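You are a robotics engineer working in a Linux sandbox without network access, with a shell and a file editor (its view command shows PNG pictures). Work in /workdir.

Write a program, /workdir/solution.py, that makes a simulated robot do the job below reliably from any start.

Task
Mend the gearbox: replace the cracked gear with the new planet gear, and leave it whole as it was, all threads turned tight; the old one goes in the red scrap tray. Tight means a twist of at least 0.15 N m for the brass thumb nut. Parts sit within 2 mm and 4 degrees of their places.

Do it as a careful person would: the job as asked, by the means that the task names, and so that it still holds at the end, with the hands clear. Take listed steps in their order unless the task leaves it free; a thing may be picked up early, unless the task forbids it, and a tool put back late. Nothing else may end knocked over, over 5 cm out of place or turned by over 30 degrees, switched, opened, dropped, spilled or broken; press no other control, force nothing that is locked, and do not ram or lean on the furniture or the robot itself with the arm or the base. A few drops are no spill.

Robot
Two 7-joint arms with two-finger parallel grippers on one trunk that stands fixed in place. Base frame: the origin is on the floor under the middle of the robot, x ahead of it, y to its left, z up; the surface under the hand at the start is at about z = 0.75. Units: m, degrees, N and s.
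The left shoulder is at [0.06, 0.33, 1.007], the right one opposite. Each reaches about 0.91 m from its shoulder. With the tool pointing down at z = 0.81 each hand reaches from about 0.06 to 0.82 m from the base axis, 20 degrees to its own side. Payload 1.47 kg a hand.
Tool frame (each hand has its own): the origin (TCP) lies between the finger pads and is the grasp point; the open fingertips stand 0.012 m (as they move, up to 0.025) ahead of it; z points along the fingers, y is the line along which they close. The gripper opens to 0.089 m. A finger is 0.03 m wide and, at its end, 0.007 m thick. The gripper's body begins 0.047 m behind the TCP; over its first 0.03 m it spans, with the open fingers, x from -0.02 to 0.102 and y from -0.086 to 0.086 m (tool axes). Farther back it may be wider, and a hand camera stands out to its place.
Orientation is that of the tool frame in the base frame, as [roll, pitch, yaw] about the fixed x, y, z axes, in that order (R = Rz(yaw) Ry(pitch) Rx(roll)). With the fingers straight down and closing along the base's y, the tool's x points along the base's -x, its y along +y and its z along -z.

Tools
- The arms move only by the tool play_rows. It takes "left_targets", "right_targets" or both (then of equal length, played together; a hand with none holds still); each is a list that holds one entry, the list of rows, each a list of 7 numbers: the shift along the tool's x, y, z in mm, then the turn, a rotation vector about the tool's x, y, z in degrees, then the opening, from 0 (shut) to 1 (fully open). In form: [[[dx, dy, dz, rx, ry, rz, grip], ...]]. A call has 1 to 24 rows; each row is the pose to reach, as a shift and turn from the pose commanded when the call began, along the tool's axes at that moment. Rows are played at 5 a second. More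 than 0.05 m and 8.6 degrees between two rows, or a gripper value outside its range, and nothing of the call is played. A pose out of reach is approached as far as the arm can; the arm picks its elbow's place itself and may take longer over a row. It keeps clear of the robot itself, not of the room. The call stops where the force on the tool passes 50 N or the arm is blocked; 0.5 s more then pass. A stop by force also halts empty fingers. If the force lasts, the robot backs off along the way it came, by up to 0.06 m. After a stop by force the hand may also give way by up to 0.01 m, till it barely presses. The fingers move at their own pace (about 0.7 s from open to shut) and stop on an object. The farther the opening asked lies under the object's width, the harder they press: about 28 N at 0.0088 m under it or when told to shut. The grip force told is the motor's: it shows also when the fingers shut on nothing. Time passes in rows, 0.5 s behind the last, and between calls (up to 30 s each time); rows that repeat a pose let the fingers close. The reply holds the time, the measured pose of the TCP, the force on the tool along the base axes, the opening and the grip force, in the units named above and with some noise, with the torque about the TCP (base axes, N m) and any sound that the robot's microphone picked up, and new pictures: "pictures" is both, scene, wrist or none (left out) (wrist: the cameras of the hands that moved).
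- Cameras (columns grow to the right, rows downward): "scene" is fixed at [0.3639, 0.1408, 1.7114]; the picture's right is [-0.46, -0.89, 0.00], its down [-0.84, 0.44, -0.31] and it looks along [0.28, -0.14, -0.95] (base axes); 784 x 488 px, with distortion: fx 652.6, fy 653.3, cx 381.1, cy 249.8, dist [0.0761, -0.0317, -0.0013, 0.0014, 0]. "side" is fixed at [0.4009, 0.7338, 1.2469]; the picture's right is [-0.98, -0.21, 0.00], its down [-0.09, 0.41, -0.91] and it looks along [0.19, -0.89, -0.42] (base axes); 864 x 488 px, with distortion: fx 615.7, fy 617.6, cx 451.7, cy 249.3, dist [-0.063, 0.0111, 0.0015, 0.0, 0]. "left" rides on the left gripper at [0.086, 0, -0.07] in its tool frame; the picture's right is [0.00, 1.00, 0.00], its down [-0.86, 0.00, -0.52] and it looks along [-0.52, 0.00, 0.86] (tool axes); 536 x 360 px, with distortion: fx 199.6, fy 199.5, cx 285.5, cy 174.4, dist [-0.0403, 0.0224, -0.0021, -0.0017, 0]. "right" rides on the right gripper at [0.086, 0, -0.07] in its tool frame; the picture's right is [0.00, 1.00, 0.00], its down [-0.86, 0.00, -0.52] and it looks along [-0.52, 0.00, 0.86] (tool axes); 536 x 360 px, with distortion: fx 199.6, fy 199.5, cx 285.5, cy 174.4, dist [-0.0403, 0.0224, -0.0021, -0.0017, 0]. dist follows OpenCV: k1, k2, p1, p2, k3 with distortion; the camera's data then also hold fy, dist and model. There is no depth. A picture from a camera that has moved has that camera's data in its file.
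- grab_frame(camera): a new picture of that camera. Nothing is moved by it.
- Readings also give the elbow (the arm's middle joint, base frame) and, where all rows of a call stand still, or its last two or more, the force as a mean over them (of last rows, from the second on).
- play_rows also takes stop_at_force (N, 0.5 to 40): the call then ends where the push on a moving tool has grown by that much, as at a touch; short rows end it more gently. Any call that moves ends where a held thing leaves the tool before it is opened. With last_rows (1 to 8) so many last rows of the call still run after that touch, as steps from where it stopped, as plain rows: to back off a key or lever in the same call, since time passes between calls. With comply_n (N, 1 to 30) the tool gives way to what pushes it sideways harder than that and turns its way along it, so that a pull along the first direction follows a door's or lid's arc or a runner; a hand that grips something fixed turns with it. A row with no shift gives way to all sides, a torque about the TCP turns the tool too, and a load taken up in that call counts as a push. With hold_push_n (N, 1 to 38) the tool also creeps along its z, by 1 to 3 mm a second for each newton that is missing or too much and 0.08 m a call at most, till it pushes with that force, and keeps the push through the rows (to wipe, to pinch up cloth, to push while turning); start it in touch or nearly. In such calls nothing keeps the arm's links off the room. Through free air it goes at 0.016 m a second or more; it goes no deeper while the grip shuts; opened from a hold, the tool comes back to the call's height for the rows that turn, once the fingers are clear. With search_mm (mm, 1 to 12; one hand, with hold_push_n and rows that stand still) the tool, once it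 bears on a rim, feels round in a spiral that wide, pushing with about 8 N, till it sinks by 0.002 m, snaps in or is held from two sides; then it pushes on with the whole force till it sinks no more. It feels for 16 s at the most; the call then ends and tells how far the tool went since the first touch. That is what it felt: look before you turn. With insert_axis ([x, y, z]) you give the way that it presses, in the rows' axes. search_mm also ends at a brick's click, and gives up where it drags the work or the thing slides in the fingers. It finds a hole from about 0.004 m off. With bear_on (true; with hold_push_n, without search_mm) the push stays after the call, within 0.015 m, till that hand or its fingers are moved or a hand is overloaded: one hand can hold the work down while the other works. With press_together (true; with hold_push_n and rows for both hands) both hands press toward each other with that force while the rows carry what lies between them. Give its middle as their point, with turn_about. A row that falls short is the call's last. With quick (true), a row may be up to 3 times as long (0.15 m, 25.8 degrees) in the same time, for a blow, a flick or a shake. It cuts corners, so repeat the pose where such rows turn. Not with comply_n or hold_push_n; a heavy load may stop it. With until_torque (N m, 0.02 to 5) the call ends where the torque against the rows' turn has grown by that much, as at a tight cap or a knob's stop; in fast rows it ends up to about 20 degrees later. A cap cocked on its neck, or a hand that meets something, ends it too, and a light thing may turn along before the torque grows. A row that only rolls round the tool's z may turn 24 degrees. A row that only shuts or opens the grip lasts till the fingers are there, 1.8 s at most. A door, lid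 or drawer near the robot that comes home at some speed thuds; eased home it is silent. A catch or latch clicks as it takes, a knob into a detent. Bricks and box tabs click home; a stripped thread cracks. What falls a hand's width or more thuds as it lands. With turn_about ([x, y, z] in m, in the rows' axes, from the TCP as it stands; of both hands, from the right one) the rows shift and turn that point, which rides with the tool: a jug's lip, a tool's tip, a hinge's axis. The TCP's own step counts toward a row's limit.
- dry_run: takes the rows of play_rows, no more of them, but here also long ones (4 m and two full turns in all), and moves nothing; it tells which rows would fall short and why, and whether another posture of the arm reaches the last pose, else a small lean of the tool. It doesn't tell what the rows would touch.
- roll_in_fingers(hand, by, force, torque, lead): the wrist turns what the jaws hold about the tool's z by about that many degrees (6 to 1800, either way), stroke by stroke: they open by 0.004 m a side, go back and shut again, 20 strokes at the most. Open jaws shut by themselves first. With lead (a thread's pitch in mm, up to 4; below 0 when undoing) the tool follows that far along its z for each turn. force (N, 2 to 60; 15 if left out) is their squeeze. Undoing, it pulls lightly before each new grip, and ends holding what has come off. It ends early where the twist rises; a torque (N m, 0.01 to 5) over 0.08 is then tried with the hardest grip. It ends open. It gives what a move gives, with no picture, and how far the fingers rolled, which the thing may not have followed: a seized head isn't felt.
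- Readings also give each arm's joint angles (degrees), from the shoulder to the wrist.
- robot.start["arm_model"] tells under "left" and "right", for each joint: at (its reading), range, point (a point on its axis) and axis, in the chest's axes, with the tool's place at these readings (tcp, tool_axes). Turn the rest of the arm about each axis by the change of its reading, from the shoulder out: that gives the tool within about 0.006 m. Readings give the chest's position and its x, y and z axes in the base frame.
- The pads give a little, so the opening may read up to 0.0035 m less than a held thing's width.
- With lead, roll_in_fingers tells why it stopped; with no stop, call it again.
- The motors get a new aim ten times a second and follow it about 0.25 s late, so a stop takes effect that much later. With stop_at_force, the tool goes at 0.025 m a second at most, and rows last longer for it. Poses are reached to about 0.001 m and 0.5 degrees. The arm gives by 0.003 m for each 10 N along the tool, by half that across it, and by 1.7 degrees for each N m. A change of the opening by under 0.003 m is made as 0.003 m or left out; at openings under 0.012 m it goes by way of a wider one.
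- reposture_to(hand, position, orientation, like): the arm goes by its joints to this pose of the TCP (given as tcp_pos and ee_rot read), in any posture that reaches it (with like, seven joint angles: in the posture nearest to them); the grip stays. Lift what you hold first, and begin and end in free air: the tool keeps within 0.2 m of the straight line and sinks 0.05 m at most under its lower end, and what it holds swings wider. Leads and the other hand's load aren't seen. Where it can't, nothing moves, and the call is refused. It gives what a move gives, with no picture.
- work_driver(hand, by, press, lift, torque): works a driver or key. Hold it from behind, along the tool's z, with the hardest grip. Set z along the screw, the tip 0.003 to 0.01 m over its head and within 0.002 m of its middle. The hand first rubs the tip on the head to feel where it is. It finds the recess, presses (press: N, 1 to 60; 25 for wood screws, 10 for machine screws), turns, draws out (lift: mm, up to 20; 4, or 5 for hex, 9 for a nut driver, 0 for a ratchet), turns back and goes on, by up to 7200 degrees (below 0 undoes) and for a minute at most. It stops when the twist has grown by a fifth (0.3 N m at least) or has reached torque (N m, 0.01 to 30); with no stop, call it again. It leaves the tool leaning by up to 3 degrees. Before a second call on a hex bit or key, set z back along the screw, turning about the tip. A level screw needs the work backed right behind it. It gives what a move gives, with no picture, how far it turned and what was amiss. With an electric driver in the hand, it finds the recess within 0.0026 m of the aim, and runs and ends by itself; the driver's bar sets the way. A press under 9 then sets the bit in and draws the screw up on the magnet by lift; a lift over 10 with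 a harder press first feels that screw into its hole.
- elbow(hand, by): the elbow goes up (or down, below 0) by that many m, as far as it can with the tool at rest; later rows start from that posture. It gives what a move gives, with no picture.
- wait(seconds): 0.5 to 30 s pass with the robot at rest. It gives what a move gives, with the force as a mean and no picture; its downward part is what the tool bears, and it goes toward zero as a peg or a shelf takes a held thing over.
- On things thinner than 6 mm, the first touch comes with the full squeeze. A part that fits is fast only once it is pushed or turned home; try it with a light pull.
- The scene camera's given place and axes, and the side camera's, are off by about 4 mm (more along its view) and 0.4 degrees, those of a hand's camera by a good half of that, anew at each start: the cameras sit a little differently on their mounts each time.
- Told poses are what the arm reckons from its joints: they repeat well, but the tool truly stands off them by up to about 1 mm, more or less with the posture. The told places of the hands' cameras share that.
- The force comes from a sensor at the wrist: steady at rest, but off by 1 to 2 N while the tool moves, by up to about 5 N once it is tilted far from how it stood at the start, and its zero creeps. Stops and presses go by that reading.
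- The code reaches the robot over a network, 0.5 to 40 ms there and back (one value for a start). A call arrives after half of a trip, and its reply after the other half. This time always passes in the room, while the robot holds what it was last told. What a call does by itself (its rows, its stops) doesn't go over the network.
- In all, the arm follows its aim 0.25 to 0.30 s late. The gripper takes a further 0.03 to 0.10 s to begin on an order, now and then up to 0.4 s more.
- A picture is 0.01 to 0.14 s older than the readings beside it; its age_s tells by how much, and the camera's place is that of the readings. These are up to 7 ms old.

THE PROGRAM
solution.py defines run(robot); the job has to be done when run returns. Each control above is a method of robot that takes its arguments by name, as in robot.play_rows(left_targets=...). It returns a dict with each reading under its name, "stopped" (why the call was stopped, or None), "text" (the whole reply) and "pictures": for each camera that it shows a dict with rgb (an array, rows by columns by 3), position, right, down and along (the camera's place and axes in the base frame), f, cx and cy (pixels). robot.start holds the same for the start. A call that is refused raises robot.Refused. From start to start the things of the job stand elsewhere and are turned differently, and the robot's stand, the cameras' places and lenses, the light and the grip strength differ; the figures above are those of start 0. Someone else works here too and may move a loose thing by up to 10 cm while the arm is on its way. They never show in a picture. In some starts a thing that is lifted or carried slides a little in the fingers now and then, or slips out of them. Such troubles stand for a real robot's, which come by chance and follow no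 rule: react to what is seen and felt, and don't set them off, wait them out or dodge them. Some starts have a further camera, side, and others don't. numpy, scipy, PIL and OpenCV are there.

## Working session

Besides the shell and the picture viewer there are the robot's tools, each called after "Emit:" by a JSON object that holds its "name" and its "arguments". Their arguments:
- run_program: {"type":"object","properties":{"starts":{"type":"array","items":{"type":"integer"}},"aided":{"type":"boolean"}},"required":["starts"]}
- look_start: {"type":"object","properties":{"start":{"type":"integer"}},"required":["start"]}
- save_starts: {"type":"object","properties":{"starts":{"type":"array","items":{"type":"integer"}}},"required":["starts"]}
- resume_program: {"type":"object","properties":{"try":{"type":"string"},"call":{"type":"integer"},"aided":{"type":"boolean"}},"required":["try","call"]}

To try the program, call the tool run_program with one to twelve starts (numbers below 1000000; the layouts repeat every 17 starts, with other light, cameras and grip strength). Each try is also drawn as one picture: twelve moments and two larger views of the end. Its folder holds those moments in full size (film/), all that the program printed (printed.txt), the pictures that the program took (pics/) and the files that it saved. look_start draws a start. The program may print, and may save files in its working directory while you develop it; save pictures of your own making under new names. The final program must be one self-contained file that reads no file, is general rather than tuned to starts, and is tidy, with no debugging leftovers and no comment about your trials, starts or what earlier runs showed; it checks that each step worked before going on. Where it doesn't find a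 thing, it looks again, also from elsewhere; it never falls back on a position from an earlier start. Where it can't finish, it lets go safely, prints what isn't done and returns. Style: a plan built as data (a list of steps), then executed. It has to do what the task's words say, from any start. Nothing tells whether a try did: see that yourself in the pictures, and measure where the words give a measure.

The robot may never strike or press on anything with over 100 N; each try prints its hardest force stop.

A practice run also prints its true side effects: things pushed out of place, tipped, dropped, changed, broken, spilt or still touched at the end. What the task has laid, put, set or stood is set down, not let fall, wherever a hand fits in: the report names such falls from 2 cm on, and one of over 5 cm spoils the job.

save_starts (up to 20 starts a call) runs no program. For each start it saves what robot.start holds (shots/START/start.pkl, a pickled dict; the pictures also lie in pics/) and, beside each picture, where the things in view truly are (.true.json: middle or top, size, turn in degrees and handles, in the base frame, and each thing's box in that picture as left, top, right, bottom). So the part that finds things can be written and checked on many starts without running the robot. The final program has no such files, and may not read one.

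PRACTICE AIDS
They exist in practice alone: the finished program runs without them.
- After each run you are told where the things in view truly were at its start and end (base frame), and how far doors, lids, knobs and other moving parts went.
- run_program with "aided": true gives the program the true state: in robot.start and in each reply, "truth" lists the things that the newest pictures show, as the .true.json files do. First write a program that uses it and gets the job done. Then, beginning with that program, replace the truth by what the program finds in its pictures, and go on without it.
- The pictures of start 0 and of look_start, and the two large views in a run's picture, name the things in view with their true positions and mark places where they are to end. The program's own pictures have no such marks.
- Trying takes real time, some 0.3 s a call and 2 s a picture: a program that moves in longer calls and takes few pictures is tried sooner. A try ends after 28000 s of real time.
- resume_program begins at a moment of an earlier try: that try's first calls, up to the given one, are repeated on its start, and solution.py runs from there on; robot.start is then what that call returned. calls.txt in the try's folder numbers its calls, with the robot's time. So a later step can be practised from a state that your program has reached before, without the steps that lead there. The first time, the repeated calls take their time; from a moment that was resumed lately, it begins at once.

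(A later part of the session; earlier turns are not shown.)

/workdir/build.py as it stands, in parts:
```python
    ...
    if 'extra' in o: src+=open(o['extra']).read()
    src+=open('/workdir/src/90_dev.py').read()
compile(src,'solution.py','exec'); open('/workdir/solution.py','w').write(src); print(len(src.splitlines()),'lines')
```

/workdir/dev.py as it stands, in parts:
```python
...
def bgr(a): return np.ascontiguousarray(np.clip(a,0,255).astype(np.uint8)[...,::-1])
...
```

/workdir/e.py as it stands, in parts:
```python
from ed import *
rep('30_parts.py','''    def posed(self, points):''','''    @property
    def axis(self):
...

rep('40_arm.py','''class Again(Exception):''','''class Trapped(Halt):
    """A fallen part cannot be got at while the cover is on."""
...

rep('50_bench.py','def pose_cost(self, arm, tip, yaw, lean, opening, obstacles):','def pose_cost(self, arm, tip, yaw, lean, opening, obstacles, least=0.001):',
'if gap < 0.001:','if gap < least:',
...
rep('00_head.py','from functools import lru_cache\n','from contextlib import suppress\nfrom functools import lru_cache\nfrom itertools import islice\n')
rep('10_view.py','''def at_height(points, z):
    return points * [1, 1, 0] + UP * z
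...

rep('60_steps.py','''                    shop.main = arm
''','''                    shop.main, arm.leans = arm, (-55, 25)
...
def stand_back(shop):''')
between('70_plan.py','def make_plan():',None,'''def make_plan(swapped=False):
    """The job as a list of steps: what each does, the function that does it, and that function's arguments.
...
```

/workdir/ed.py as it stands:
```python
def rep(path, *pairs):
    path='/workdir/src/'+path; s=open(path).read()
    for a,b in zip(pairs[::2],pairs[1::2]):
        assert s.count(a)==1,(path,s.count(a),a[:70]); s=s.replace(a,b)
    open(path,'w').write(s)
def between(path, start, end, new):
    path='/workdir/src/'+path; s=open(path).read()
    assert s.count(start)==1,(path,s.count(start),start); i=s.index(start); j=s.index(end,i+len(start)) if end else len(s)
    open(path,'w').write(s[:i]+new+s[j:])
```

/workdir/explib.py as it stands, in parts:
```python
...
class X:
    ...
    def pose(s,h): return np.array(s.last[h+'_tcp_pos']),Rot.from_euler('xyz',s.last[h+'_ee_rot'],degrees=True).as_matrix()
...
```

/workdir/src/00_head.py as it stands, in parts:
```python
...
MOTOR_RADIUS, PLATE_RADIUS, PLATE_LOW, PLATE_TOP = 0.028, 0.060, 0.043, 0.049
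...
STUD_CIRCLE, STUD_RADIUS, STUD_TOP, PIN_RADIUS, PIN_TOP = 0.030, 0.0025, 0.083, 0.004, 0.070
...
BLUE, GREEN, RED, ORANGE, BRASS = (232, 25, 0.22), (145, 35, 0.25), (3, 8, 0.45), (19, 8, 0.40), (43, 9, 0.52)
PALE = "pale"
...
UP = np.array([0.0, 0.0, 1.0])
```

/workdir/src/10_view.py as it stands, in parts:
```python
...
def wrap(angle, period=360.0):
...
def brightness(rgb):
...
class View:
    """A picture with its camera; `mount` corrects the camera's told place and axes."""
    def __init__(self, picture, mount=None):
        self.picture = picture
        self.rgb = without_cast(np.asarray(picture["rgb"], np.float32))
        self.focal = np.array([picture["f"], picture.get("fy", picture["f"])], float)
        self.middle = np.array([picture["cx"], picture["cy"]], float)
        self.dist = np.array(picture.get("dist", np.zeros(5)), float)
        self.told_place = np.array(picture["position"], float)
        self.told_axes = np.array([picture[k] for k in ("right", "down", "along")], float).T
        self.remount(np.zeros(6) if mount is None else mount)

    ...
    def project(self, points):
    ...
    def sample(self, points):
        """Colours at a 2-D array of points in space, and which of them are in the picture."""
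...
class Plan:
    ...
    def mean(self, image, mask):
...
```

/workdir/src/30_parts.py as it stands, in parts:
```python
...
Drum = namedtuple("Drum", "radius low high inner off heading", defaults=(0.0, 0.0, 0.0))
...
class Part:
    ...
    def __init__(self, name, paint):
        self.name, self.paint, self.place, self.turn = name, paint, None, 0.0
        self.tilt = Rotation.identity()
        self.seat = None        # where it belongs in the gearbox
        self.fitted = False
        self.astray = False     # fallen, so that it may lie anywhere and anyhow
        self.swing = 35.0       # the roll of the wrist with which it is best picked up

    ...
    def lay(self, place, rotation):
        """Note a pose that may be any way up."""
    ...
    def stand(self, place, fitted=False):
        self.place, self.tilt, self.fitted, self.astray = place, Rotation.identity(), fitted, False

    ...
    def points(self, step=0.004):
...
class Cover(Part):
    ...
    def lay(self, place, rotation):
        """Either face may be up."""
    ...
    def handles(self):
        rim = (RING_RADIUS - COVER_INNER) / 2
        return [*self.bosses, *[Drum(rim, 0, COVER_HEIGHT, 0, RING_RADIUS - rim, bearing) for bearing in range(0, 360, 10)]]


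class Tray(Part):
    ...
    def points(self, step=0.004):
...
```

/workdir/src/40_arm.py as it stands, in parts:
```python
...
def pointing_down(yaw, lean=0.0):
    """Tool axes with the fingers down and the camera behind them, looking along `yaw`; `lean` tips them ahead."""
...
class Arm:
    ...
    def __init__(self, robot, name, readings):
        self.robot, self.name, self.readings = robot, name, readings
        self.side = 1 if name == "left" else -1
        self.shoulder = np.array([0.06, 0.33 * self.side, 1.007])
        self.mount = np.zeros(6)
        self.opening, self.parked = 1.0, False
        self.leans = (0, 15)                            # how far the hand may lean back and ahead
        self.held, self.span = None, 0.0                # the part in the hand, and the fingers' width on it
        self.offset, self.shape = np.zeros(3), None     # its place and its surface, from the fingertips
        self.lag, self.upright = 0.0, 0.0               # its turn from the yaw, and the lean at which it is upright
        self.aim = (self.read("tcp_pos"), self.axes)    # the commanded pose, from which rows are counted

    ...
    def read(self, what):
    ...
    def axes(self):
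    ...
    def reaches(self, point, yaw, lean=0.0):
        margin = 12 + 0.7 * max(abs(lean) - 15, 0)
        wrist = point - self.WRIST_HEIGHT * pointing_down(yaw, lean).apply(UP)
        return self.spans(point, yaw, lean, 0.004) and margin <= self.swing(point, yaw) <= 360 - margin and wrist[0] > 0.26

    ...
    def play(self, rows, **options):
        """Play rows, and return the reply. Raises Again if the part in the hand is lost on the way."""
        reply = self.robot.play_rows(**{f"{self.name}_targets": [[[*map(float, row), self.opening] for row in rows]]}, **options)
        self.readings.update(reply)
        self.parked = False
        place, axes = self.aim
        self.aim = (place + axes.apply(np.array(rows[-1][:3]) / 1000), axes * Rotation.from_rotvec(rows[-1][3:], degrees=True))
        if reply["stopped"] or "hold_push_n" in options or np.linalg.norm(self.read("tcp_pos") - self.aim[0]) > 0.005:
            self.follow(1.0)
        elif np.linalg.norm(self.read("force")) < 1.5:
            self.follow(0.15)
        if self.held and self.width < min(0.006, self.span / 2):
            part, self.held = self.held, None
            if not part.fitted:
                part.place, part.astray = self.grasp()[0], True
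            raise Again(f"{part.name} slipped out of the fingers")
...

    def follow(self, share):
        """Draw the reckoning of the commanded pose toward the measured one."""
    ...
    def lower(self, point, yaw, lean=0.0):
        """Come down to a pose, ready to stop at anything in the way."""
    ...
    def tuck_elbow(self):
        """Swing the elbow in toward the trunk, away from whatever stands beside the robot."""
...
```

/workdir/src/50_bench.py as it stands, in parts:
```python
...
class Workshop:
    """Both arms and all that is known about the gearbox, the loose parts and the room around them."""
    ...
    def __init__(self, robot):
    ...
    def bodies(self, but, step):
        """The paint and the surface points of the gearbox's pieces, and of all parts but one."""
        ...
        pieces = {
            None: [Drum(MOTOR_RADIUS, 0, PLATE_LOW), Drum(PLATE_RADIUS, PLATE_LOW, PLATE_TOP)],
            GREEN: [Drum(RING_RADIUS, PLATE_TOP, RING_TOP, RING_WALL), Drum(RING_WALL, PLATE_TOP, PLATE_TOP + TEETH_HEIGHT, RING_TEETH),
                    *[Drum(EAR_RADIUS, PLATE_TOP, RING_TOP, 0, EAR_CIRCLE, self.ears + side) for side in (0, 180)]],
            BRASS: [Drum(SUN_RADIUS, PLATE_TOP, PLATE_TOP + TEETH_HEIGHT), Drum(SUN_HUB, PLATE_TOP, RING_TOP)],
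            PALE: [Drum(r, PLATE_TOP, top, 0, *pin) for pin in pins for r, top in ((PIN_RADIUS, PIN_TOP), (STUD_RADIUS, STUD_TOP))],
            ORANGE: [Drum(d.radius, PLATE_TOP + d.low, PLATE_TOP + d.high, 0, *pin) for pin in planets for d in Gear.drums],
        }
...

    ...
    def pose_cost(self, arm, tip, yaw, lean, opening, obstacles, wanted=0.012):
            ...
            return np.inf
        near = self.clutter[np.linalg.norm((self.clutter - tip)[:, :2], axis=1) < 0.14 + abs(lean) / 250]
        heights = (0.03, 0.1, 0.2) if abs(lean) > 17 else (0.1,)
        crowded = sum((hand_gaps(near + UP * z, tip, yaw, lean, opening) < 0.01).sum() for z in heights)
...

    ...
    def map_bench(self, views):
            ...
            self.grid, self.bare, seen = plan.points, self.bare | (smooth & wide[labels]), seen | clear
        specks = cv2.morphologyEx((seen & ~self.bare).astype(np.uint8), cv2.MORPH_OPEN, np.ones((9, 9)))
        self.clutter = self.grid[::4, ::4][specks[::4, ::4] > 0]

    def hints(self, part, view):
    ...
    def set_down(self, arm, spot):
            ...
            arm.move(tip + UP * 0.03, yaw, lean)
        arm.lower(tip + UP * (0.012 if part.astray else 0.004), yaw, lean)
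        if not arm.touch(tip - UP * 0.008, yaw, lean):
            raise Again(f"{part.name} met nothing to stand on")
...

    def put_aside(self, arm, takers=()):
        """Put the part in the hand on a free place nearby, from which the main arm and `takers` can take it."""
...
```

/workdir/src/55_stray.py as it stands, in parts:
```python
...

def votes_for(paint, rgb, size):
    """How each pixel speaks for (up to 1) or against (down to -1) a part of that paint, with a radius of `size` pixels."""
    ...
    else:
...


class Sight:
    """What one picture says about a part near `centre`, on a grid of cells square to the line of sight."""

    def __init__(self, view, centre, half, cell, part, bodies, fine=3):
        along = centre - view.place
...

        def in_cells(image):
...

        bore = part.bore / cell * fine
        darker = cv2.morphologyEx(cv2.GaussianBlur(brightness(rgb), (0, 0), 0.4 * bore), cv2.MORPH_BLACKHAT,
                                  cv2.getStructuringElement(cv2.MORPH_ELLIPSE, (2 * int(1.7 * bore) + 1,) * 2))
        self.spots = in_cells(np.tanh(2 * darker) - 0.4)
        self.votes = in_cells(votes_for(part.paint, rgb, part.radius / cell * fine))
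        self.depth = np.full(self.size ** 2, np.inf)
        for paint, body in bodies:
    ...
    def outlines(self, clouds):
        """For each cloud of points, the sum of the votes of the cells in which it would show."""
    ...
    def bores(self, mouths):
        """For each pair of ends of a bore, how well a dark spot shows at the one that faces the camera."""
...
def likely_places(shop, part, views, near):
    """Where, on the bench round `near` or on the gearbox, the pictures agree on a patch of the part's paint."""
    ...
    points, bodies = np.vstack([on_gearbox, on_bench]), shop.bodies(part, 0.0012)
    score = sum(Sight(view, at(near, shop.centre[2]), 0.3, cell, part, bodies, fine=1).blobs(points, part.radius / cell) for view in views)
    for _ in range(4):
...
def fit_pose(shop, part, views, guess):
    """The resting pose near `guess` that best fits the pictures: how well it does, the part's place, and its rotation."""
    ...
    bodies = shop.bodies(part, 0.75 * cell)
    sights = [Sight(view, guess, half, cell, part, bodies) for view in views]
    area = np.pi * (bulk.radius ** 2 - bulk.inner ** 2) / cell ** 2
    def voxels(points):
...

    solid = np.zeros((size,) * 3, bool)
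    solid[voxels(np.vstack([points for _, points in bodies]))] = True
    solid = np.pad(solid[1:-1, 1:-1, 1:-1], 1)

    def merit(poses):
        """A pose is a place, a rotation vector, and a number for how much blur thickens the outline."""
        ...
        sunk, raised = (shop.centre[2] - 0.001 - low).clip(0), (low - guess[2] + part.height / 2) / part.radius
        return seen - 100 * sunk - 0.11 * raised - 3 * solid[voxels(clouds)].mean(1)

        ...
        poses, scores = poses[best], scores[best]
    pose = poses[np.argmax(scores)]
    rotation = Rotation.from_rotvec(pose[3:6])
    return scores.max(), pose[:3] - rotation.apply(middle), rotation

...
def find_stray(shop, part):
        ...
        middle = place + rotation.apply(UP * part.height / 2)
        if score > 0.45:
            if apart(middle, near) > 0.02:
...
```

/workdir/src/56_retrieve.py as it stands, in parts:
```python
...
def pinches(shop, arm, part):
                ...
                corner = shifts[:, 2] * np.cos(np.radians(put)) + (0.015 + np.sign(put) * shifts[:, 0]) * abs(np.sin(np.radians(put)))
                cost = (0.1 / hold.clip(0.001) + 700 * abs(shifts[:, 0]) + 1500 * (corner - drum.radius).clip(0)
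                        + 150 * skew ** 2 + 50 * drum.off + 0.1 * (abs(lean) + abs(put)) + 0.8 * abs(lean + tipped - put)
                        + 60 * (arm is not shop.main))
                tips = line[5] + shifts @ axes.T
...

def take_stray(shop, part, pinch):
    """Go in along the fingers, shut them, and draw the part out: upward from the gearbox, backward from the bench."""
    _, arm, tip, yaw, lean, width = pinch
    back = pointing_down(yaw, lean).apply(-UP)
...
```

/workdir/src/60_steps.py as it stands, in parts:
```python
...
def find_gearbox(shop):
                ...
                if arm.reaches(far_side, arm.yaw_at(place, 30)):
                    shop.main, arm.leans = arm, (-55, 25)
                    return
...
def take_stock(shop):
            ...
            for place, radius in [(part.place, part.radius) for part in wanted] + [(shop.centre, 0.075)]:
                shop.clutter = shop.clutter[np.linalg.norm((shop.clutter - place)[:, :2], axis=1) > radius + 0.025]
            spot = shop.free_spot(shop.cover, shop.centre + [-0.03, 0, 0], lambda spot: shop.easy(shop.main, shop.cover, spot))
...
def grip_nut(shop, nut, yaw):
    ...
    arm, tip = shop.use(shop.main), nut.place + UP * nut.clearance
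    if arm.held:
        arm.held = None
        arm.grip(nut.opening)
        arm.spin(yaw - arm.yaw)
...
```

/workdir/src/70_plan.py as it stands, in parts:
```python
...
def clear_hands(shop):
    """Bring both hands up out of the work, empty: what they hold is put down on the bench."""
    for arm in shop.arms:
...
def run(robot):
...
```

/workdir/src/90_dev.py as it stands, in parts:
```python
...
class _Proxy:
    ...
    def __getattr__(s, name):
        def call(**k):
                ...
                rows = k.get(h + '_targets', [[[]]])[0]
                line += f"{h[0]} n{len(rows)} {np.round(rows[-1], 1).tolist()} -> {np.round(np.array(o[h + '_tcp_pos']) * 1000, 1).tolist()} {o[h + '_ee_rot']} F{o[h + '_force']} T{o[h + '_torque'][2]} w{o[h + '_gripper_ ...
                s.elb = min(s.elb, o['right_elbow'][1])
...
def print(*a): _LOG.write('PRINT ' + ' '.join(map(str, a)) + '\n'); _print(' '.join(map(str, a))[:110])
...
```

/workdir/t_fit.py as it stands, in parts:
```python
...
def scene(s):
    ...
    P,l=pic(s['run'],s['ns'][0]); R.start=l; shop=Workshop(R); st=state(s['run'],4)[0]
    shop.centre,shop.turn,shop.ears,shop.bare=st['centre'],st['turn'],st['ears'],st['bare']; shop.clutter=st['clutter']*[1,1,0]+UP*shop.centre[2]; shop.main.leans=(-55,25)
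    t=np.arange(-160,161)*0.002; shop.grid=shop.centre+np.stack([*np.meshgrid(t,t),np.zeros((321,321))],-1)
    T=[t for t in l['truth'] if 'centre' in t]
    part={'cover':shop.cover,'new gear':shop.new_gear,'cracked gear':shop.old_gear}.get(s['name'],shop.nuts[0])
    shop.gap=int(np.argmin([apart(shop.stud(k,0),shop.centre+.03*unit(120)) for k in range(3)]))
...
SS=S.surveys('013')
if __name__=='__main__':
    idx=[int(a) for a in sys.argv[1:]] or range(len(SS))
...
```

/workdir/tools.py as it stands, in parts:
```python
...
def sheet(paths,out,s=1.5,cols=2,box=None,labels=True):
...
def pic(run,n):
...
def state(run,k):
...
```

```bash
cd /workdir && export OMP_NUM_THREADS=1 && python3 - <<'E'
from ed import *
# clutter as a mask
rep('50_bench.py',
"""        near = self.clutter[np.linalg.norm((self.clutter - tip)[:, :2], axis=1) < 0.14 + abs(lean) / 250]
""","""        near = self.grid[::4, ::4][self.clutter[::4, ::4]]
        near = near[np.linalg.norm((near - tip)[:, :2], axis=1) < 0.14 + abs(lean) / 250]
""",
"""        specks = cv2.morphologyEx((seen & ~self.bare).astype(np.uint8), cv2.MORPH_OPEN, np.ones((9, 9)))
        self.clutter = self.grid[::4, ::4][specks[::4, ::4] > 0]
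""","""        self.clutter = cv2.morphologyEx((seen & ~self.bare).astype(np.uint8), cv2.MORPH_OPEN, np.ones((9, 9))) > 0

    def beyond(self, place, radius):
        \"\"\"The part of the bench's map outside a circle.\"\"\"
        return np.linalg.norm((self.grid - place)[..., :2], axis=-1) > radius

    def before_clutter(self, eye, points):
        \"\"\"Which points a camera at `eye` sees against things that are no part of the job.\"\"\"
        share = (eye[2] - self.centre[2]) / (eye[2] - points[..., 2:]).clip(0.001)
        cells = ((eye + share * (points - eye) - self.grid[0, 0]) / self.MAP_STEP).clip(0, len(self.grid) - 1).astype(int)
        return self.clutter[cells[..., 1], cells[..., 0]]
""",
"""        arm.lower(tip + UP * (0.012 if part.astray else 0.004), yaw, lean)
        if not""","""        try:
            arm.lower(tip + UP * (0.025 if part.astray else 0.008), yaw, lean)
        except Again:
            part.astray, self.bare = True, self.bare & self.beyond(spot, 0.02)
            raise
        if not""")
rep('60_steps.py',"shop.clutter = shop.clutter[np.linalg.norm((shop.clutter - place)[:, :2], axis=1) > radius + 0.025]","shop.clutter &= shop.beyond(place, radius + 0.025)",
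"arm, (-55, 25)","arm, (-60, 35)")
rep('55_stray.py',"def __init__(self, view, centre, half, cell, part, bodies, fine=3):","def __init__(self, shop, view, centre, half, cell, part, bodies, fine=3):",
"        self.votes = in_cells(votes_for(part.paint, rgb, part.radius / cell * fine))\n","        votes = votes_for(part.paint, rgb, part.radius / cell * fine)\n        self.votes = in_cells(np.minimum(votes, ~shop.before_clutter(view.place, points)))\n",
"sum(Sight(view,","sum(Sight(shop, view,","[Sight(view,","[Sight(shop, view,")
rep('30_parts.py',"for bearing in range(0, 360, 10)]]","for bearing in range(0, 360, 30)]]",
"        self.swing = 35.0 ","        self.missed = []        # tool axes with which it was tried in vain since it fell\n        self.swing = 35.0 ",
"        self.place, self.tilt, self.fitted, self.astray = place, Rotation.identity(), fitted, False","        self.place, self.tilt, self.fitted = place, Rotation.identity(), fitted\n        self.astray, self.missed = False, []")
rep('40_arm.py',"        self.opening, self.parked = 1.0, False\n","        self.opening, self.parked, self.cramped = 1.0, False, False\n",
"margin = 12 + 0.7 * max(abs(lean) - 15, 0)","margin = 12 + max(-1.2 * (lean + 10), 0.5 * (lean - 15), 0)",
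"""        if reply["stopped"] or "hold_push_n" in options or np.linalg.norm(self.read("tcp_pos") - self.aim[0]) > 0.005:
""","""        short = "out of reach" in reply["text"]
        self.cramped |= short or abs(self.lean) > 17
        if short or reply["stopped"] or "hold_push_n" in options or np.linalg.norm(self.read("tcp_pos") - self.aim[0]) > 0.005:
""",
"""        self.follow(1.0)

    def park""","""        self.follow(1.0)
        self.cramped = False

    def park""")
rep('56_retrieve.py',"""                cost = (0.1 / hold""","""                left, tried = abs(lean + tipped - put), sum(np.sum(axes * other) > 2.9 for other in part.missed)
                cost = (0.1 / hold""",
"+ 0.8 * abs(lean + tipped - put)\n                        + 60 * (arm is not shop.main))","+ 0.8 * left + 20 * (left > 92)\n                        + 25 * tried + 60 * (arm is not shop.main))",
"""        take_stray(shop, part, pinch)
        shop.put_aside(pinch.arm)
""","""        part.missed.append(pointing_down(pinch.yaw, pinch.lean).as_matrix())
        take_stray(shop, part, pinch)
        shop.put_aside(pinch.arm)
        part.missed.pop()
        clear_hands(shop)
""")
rep('70_plan.py','''    """Bring both hands up out of the work, empty: what they hold is put down on the bench."""''','''    """Bring both hands up out of the work, empty and at ease: what they hold is put down on the bench."""''',
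"""        if arm.held:
            shop.put_aside(arm)
""","""        if arm.cramped:
            arm.park()
            arm.tuck_elbow()
        if arm.held:
            shop.put_aside(arm)
""")
rep('90_dev.py',"j7 {o[h + '_joint angles'][6]} ey {o[h + '_elbow'][1]}","j{[round(x) for x in o[h + '_joint angles']]}")
E
python3 - <<'E'
import re
s=open('/workdir/t_fit.py').read()
s=s.replace("shop.clutter=st['clutter']*[1,1,0]+UP*shop.centre[2]; shop.main.leans=(-55,25)","shop.main.leans=(-60,35)")
s=s.replace("    T=[t for t in l['truth']","""    shop.clutter=st['clutter']
    if shop.clutter.dtype!=bool:
        m=np.zeros((321,321),np.uint8); ij=((shop.clutter-shop.grid[0,0])/.002).round().astype(int).clip(0,320); m[ij[:,1],ij[:,0]]=1; shop.clutter=cv2.dilate(m,np.ones((5,5)))>0
    T=[t for t in l['truth']""")
open('/workdir/t_fit.py','w').write(s)
E
cat > t_re.py <<'E'
"""t_re.py RUN STEP part pics..: refit a stray from a run's pictures, with the state at that step's start"""
from dev import *
import re,os
def scene(run,step,n):
    class R: start=pic(run,n)[1]
    shop=Workshop(R); objs=[shop,*shop.arms,*shop.parts]; T={'part':list(shop.parts),'arm':list(shop.arms)}
    def dec(v):
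        if isinstance(v,dict): return T[v['@'][0]][v['@'][1]] if '@' in v else {dec(a):dec(b) for a,b in v['D']}
        return [dec(x) for x in v] if isinstance(v,list) else v
    for o,d in zip(objs,state(run,step)): vars(o).update({k:dec(v) for k,v in d.items() if k!='paint'})
    t=np.arange(-160,161)*0.002; shop.grid=shop.centre+np.stack([*np.meshgrid(t,t),np.zeros((321,321))],-1); shop.main.leans=(-60,35)
    if shop.clutter.dtype!=bool:
        m=np.zeros((321,321),np.uint8); ij=((shop.clutter-shop.grid[0,0])/.002).round().astype(int).clip(0,320); m[ij[:,1],ij[:,0]]=1; shop.clutter=cv2.dilate(m,np.ones((5,5)))>0
    return shop
def first_survey(run,step,k=0):
    L=open(f'runs/{run}/log.txt').read(); L=L[L.index(f'STEP {step} '):]
    m=re.findall(r'survey\(,\[(.*?)\]\) = \((.*?)\)',L)[k]
    return np.array(m[0].split(),float)/1000,[int(x[3:]) for x in m[1].split(',')]
def draw(views,part,g,label,ims,h=48):
    for v in views:
        u,w=v.project(g).round().astype(int); u=np.clip(u,-40,570); w=np.clip(w,-40,390)
        im=cv2.copyMakeBorder(bgr(v.rgb),150,150,150,150,0)[w+150-h:w+150+h,u+150-h:u+150+h]; im=cv2.resize(im,(240,240),interpolation=cv2.INTER_CUBIC)
        for p in (v.project(part.points(.005))-[u-h-.5,w-h-.5])*120/h: cv2.circle(im,tuple(p.astype(int)),0,(255,0,255),-1)
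        cv2.putText(im,label,(4,16),0,0.5,(0,255,255),1); ims.append(im)
if __name__=='__main__':
    ims=[]
    for a in sys.argv[1:]:
        run,step,pi,*k=a.split(':'); near,ns=first_survey(run,int(step),int(k[0]) if k else 0); shop=scene(run,int(step),ns[0]); part=shop.parts[int(pi)]; part.fitted=False
        views=[View(pic(run,n)[0],shop.main.mount) for n in ns]
        fits=[fit_pose(shop,part,views,g) for g in likely_places(shop,part,views,near)]
        print(a,[(round(f[0],2),np.round(f[1]*1000).astype(int).tolist(),int(np.degrees(np.arccos(f[2].apply(UP)[2])))) for f in fits])
        sc,pl,ro=max(fits,key=lambda f:f[0]); part.lay(pl,ro); draw(views,part,pl+ro.apply(UP*part.height/2),f'{run[4:]} {sc:.2f}',ims,48 if part.radius<.03 else 100)
    sheet(ims,'v/a.png',s=1,cols=8)
E
python3 t_re.py 016_start6:9:6 016_start9:9:6 016_start15:9:6 016_start16:9:6 016_start4:9:6 016_start4:9:6:1 2>&1 | sed 's/np.float64//g'
```

```text
016_start6:9:6 [((0.2), [572, 105, 814], 13), ((0.24), [575, 103, 817], 91), ((0.11), [607, 38, 841], 71), ((0.11), [664, 16, 772], 98)]
016_start9:9:6 [((0.21), [587, 122, 773], 99), ((0.13), [594, -22, 771], 85), ((0.09), [574, 104, 816], 24), ((0.34), [637, 8, 813], 91)]
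016_start15:9:6 [((0.26), [594, 85, 757], 18), ((0.25), [668, 45, 773], 114), ((0.17), [599, -23, 771], 92), ((0.14), [620, 25, 841], 121)]
016_start16:9:6 [((0.22), [567, 114, 771], 88), ((0.08), [596, -18, 771], 86), ((0.25), [550, 5, 795], 87), ((0.3), [671, 55, 787], 68)]
016_start4:9:6 [((0.47), [585, 10, 772], 173), ((0.16), [551, -52, 773], 124), ((0.22), [623, -124, 773], 105), ((0.07), [526, 5, 771], 89)]
016_start4:9:6:1 [((0.4), [586, 10, 773], 163), ((0.02), [627, -97, 836], 96), ((0.12), [615, -123, 772], 96), ((0.08), [553, -43, 772], 93)]
```

View /workdir/v/a.png

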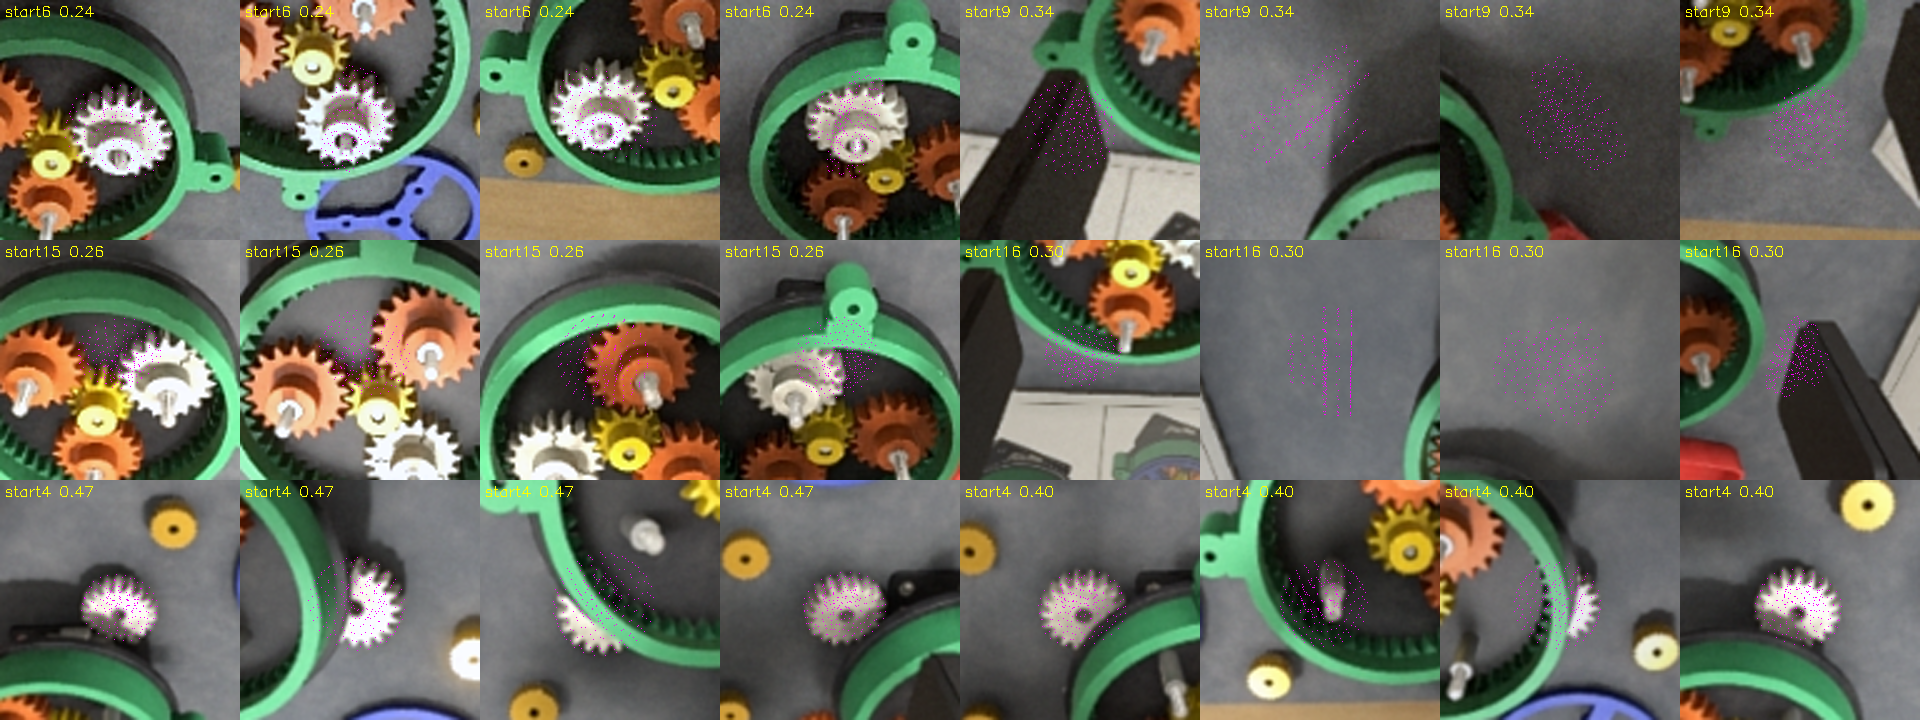

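```bash
cd /workdir && export OMP_NUM_THREADS=1 && python3 - <<'E'
from ed import *
between('55_stray.py','def votes_for','class Sight','''def morph(image, operation, radius):
    return cv2.morphologyEx(image, operation, cv2.getStructuringElement(cv2.MORPH_ELLIPSE, (2 * int(radius) + 1,) * 2))


def votes_for(paint, view, rgb, size):
    """How each pixel speaks for (up to 1) or against (down to -1) a part of that paint, with a radius of `size` pixels."""
    hue, saturation, value = cv2.split(cv2.cvtColor(rgb / 255, cv2.COLOR_RGB2HSV))
    if paint == PALE:
        grey = rgb.mean(-1) * (saturation < 0.3) + 1
        ground = cv2.blur(morph(grey, cv2.MORPH_OPEN, 1.3 * size), (int(size),) * 2).clip(view.bench_grey)
        return morph((6 * np.log(grey / ground) - 1).clip(-1, 1), cv2.MORPH_CLOSE, 0.2 * size)
    tint = saturation * (3 - 2 * abs(wrap(hue - paint[0])) / paint[1]).clip(0, 1) * (value > 0.06)
    ground = cv2.medianBlur((255 * tint.clip(0, 1)).astype(np.uint8), 2 * int(2.5 * size) + 1) / 255
    votes = (8 * ((tint - ground) / (0.7 - ground).clip(0.2) - 0.25)).clip(-1, 1)
    if paint == BLUE:
        return votes
    glare = ((np.sort(rgb, -1)[..., 1] - 190) / 30).clip(0, 1) * (cv2.blur(rgb.min(-1), (int(5 * size),) * 2) < 170)
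    halo = (6 * cv2.GaussianBlur(1.0 * (rgb.min(-1) > 235), (0, 0), 0.4 * size)).clip(0, 1)
    return glare + (1 - glare) * votes * (1 - halo)


''')
rep('55_stray.py',"votes_for(part.paint, rgb,","votes_for(part.paint, view, rgb,",
"""        darker = cv2.morphologyEx(cv2.GaussianBlur(brightness(rgb), (0, 0), 0.4 * bore), cv2.MORPH_BLACKHAT,
                                  cv2.getStructuringElement(cv2.MORPH_ELLIPSE, (2 * int(1.7 * bore) + 1,) * 2))
""","""        darker = morph(cv2.GaussianBlur(brightness(rgb), (0, 0), 0.4 * bore), cv2.MORPH_BLACKHAT, 1.7 * bore)
""",
"solid[voxels(clouds)]","solid[voxels(0.9 * clouds + 0.1 * places)]")
rep('10_view.py',"        self.focal = ","        self.bench_grey = np.median(self.rgb[:len(self.rgb) // 2].mean(-1))\n        self.focal = ")
E
python3 t_re.py 016_start6:9:6 016_start9:9:6 016_start15:9:6 016_start16:9:6 016_start4:9:6 016_start4:9:6:3 2>&1 | sed 's/np.float64//g'; python3 t_fit.py 40 41 42 0 3 5 9 20 12 18 | cut -c1-130
```

```text
016_start6:9:6 [((0.29), [570, 108, 814], 18), ((0.03), [692, 193, 768], 57), ((0.25), [571, 108, 771], 80), ((0.12), [751, 85, 766], 50)]
016_start9:9:6 [((0.26), [581, 79, 773], 152), ((-0.02), [667, 229, 773], 108), ((0.08), [469, 195, 771], 83), ((0.13), [573, 102, 807], 17)]
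016_start15:9:6 [((0.26), [586, 96, 772], 128), ((-0.03), [660, 208, 770], 75), ((-0.15), [481, 146, 778], 60), ((0.01), [590, 45, 835], 92)]
016_start16:9:6 [((0.27), [565, 126, 773], 102), ((0.08), [459, 192, 773], 103), ((0.12), [570, 105, 818], 61), ((0.25), [570, 109, 771], 80)]
016_start4:9:6 [((0.37), [585, 10, 772], 137), ((0.46), [586, 10, 772], 135), ((0.33), [586, 10, 772], 137), ((0.0), [477, 53, 772], 90)]
016_start4:9:6:3 [((0.97), [461, 36, 772], 175), ((0.12), [534, 203, 767], 49), ((0.03), [563, 227, 772], 133), ((0.02), [589, 33, 765], 41)]
40 cracked r164 z0.766 guesses [7, 23, 145, 90] 0.1s tilt 134->138 err [-1.5 -0.6 -1. ] sc 0.73 sc 0.71
41 new gea r97 z0.762 guesses [4, 84, 228, 105] 0.1s tilt 0->1 err [-1.2 -1.1 -0.2] sc 0.86 sc 0.52
42 cover r85 z0.794 guesses [10, 76, 90, 85] 0.1s tilt 44->45 err [-1.1 -0.9  0.2] sc 1.79 sc 0.03
0 first n r33 z0.811 guesses [5, 13, 15, 21] 0.1s tilt 35->29 err [-0.2  0.8 -1.5] sc 0.83 sc 0.79
3 first n r32 z0.811 guesses [8, 11, 51, 21] 0.1s tilt 39->32 err [-0.1  1.6 -2.1] sc 0.79 sc 0.73
5 first n r36 z0.811 guesses [6, 14, 21, 15] 0.1s tilt 38->37 err [-0.8 -0.7 -0.5] sc 0.78 sc 0.73
9 first n r36 z0.81 guesses [8, 11, 21, 41] 0.1s tilt 21->21 err [-1.  -0.4  1. ] sc 0.80 sc 0.74
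20 third n r42 z0.838 guesses [4, 19, 16, 28] 0.1s tilt 4->5 err [0.2 0.2 0.9] sc 0.96 sc 1.01
12 second  r30 z0.842 guesses [7, 111, 13, 26] 0.1s tilt 0->4 err [0.2 0.2 0. ] sc 0.84 sc 0.63
18 first n r29 z0.842 guesses [15, 8, 56, 56] 0.1s tilt 0->3 err [0.2 0.3 1. ] sc 0.82 sc 0.77
```

```bash
cd /workdir && export OMP_NUM_THREADS=1 && cat > t_votes.py <<'E'
from t_re import *
ims=[]
for run,step,pi,g in eval(sys.argv[1]):
    near,ns=first_survey(run,step); shop=scene(run,step,ns[0]); part=shop.parts[pi]; part.fitted=False; g=np.array(g)/1000
    views=[View(pic(run,n)[0],shop.main.mount) for n in ns]
    cell,half=0.0009+0.04*part.radius,1.4*part.radius+.015; bodies=shop.bodies(part,.75*cell); part.place=g-UP*part.height/2; cl=part.points(cell)[None]
    out=[]
    for v in views:
        s=Sight(shop,v,g,half,cell,part,bodies); t=((np.arange(s.size*4)+.5)/4-s.size/2)*cell
        rgb,_=v.sample(g+np.stack(np.meshgrid(t,t),-1)@s.axes[:,:2].T); vo=s.votes.reshape(s.size,-1)
        c,vis,_=s.cells(cl); m=np.zeros(s.size**2); m[c[vis]]=1
        im=np.dstack([m.reshape(s.size,-1)*120,vo.clip(0)*255,(-vo).clip(0)*160])
        ims+=[cv2.resize(bgr(rgb),(200,200)),cv2.resize(im.astype(np.uint8),(200,200),interpolation=0)]
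        out.append((round(float(s.outlines(cl)[0]/(np.pi*part.radius**2/cell**2)),2),round(float(s.bores((part.place+np.outer([0,part.height],UP))[None])[0]),2),int(v.bench_grey)))
    print(out)
sheet(ims,'v/a.png',s=1,cols=8)
E
python3 t_votes.py "[('016_start6',9,6,(571,106,820)),('016_start9',9,6,(571,106,811)),('016_start15',9,6,(571,106,811)),('016_start4',9,6,(585,9,762))]"
```

```text
[(0.22, 0.0, 114), (0.36, 0.0, 112), (0.17, 0.0, 121), (0.16, 0.0, 137)]
[(0.29, 0.0, 117), (0.29, 0.0, 110), (0.14, 0.0, 126), (0.07, 0.0, 130)]
[(0.28, 0.0, 140), (0.28, 0.0, 134), (0.12, 0.0, 147), (0.1, 0.0, 141)]
[(-0.05, 0.35, 125), (0.13, 0.44, 119), (0.14, 0.0, 130), (-0.41, 0.29, 138)]
```

View /workdir/v/a.png

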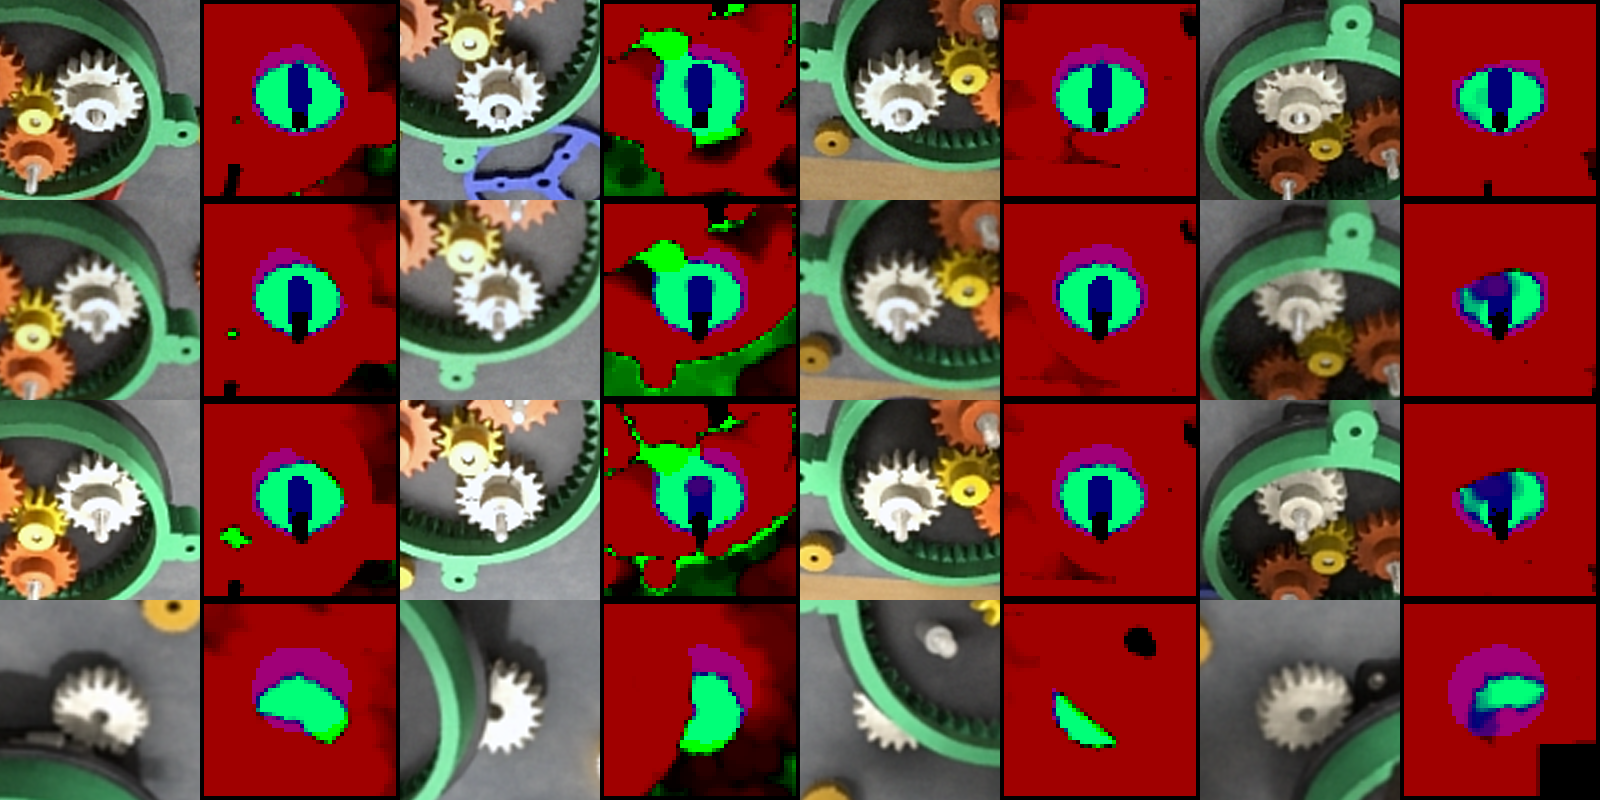

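```bash
cd /workdir && export OMP_NUM_THREADS=1 && python3 - <<'E'
from ed import *
rep('55_stray.py',"return morph((6 * np.log(grey / ground) - 1).clip(-1, 1), cv2.MORPH_CLOSE, 0.2 * size)","return morph(np.where(grey > 1, (6 * np.log(grey / ground) - 1).clip(-0.4, 1), -1), cv2.MORPH_CLOSE, 0.2 * size)",
"    def merit(poses):","    def merit(poses, weight=1.0):",
"""        return seen - 100 * sunk - 0.11 * raised - 3 * solid""","""        return seen - 100 * sunk - 0.11 * weight * raised - 3 * solid""",
"""    pose = poses[np.argmax(scores)]
    rotation = Rotation.from_rotvec(pose[3:6])
    return scores.max(), pose""","""    pose = poses[np.argmax(scores)]
    rotation = Rotation.from_rotvec(pose[3:6])
    return merit(pose[None], weight=0)[0], pose""",
"        if score > 0.45:","        if score > 0.3:")
rep('50_bench.py',"""            None: [Drum(MOTOR_RADIUS, 0, PLATE_LOW), Drum(PLATE_RADIUS, PLATE_LOW, PLATE_TOP)],
""","""            None: [Drum(MOTOR_RADIUS, 0, PLATE_LOW), Drum(PLATE_RADIUS, PLATE_LOW, PLATE_TOP),
                   *[Drum(r, PLATE_TOP, top, 0, *pin) for pin in pins for r, top in ((PIN_RADIUS, PIN_TOP), (STUD_RADIUS, STUD_TOP))]],
""","""            PALE: [Drum(r, PLATE_TOP, top, 0, *pin) for pin in pins for r, top in ((PIN_RADIUS, PIN_TOP), (STUD_RADIUS, STUD_TOP))],
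""","")
E
python3 t_re.py 016_start6:9:6 016_start9:9:6 016_start15:9:6 016_start16:9:6 016_start4:9:6 016_start4:9:6:3 2>&1 | sed 's/np.float64//g'; python3 t_fit.py 40 41 42 0 3 5 9 20 12 18 49 | cut -c1-130
```

```text
016_start6:9:6 [((0.42), [570, 107, 817], 25), ((0.56), [570, 106, 814], 15), ((0.04), [638, 177, 774], 61), ((0.14), [760, 86, 771], 85)]
016_start9:9:6 [((0.22), [572, 104, 814], 21), ((0.02), [571, 109, 771], 78), ((-0.02), [652, 181, 780], 116), ((0.04), [616, 115, 857], 93)]
016_start15:9:6 [((0.21), [573, 102, 808], 13), ((0.0), [572, 70, 773], 110), ((-0.02), [641, 192, 780], 114), ((-0.01), [468, 207, 773], 121)]
016_start16:9:6 [((0.24), [572, 102, 809], 15), ((0.17), [569, 101, 813], 40), ((0.04), [570, 109, 771], 76), ((-0.01), [533, 126, 771], 76)]
016_start4:9:6 [((0.35), [585, 9, 773], 164), ((0.29), [586, 10, 773], 173), ((0.03), [573, 17, 771], 75), ((0.4), [585, 10, 773], 168)]
016_start4:9:6:3 [((0.95), [461, 36, 772], 177), ((0.05), [541, 198, 769], 61), ((0.04), [567, 199, 770], 67), ((-0.11), [530, 30, 774], 77)]
40 cracked r164 z0.766 guesses [7, 23, 145, 90] 0.1s tilt 134->140 err [-1.2 -0.5 -1.1] sc 0.71 sc 0.73
41 new gea r97 z0.762 guesses [4, 84, 228, 105] 0.1s tilt 0->1 err [-1.2 -1.1 -0.2] sc 0.86 sc 0.49
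42 cover r85 z0.794 guesses [10, 76, 90, 85] 0.1s tilt 44->44 err [-1.6 -0.8 -0.2] sc 1.74 sc -0.11
0 first n r33 z0.811 guesses [5, 13, 15, 21] 0.1s tilt 35->29 err [-0.2  0.8 -1.5] sc 0.75 sc 0.86
3 first n r32 z0.811 guesses [8, 11, 51, 21] 0.1s tilt 39->32 err [-0.1  1.6 -2.1] sc 0.71 sc 0.81
5 first n r36 z0.811 guesses [6, 14, 21, 15] 0.1s tilt 38->37 err [-0.8 -0.7 -0.5] sc 0.71 sc 0.82
9 first n r36 z0.81 guesses [8, 11, 21, 50] 0.1s tilt 21->21 err [-1.  -0.4  1. ] sc 0.74 sc 0.84
20 third n r42 z0.838 guesses [4, 16, 19, 37] 0.1s tilt 4->6 err [0.4 0.2 0.8] sc 0.98 sc 1.13
12 second  r30 z0.842 guesses [7, 111, 26, 13] 0.1s tilt 0->1 err [ 0.2  0.4 -0. ] sc 0.80 sc 0.62
18 first n r29 z0.842 guesses [1, 16, 53, 56] 0.1s tilt 0->1 err [0.1 0.7 1.1] sc 0.84 sc 0.74
49 first n r58 z0.764 guesses [6, 21, 11, 58] 0.1s tilt 90->93 err [-1.  -1.2 -1. ] sc 0.50 sc 0.44
```

```bash
cd /workdir && export OMP_NUM_THREADS=1 && python3 - <<'E'
from ed import *
rep('55_stray.py',"""    solid = np.zeros((size,) * 3, bool)
    solid[voxels(np.vstack([points for _, points in bodies]))] = True
""","""    solid, around = np.zeros((size,) * 3, bool), np.vstack([points for _, points in bodies])
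    if part.seat is not None:
        around = around[(np.linalg.norm((around - part.seat)[:, :2], axis=1) > part.radius) | (around[:, 2] < part.seat[2] - 0.001)]
    solid[voxels(around)] = True
""")
E
python3 t_re.py 016_start6:9:6 016_start9:9:6 016_start15:9:6 016_start16:9:6 016_start4:9:6 016_start4:7:3 2>&1 | sed 's/np.float64//g'
```

```text
016_start6:9:6 [((0.57), [568, 101, 815], 102), ((0.65), [568, 101, 816], 98), ((0.04), [638, 177, 774], 61), ((0.14), [760, 86, 771], 85)]
016_start9:9:6 [((0.46), [577, 101, 816], 108), ((0.49), [578, 102, 816], 107), ((-0.02), [652, 181, 780], 116), ((0.04), [616, 115, 857], 93)]
016_start15:9:6 [((0.45), [577, 101, 815], 108), ((0.49), [571, 107, 807], 35), ((-0.02), [641, 192, 780], 114), ((-0.01), [468, 207, 773], 121)]
016_start16:9:6 [((0.47), [577, 101, 816], 107), ((0.43), [576, 101, 816], 108), ((0.51), [576, 100, 816], 109), ((-0.01), [533, 126, 771], 76)]
016_start4:9:6 [((0.35), [585, 9, 773], 164), ((0.29), [586, 10, 773], 173), ((0.03), [573, 17, 771], 75), ((0.4), [585, 10, 773], 168)]
016_start4:7:3 [((1.57), [636, -20, 823], 0), ((-0.33), [688, -72, 808], 84), ((-0.32), [688, 28, 807], 82), ((-0.3), [557, -97, 811], 97)]
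```

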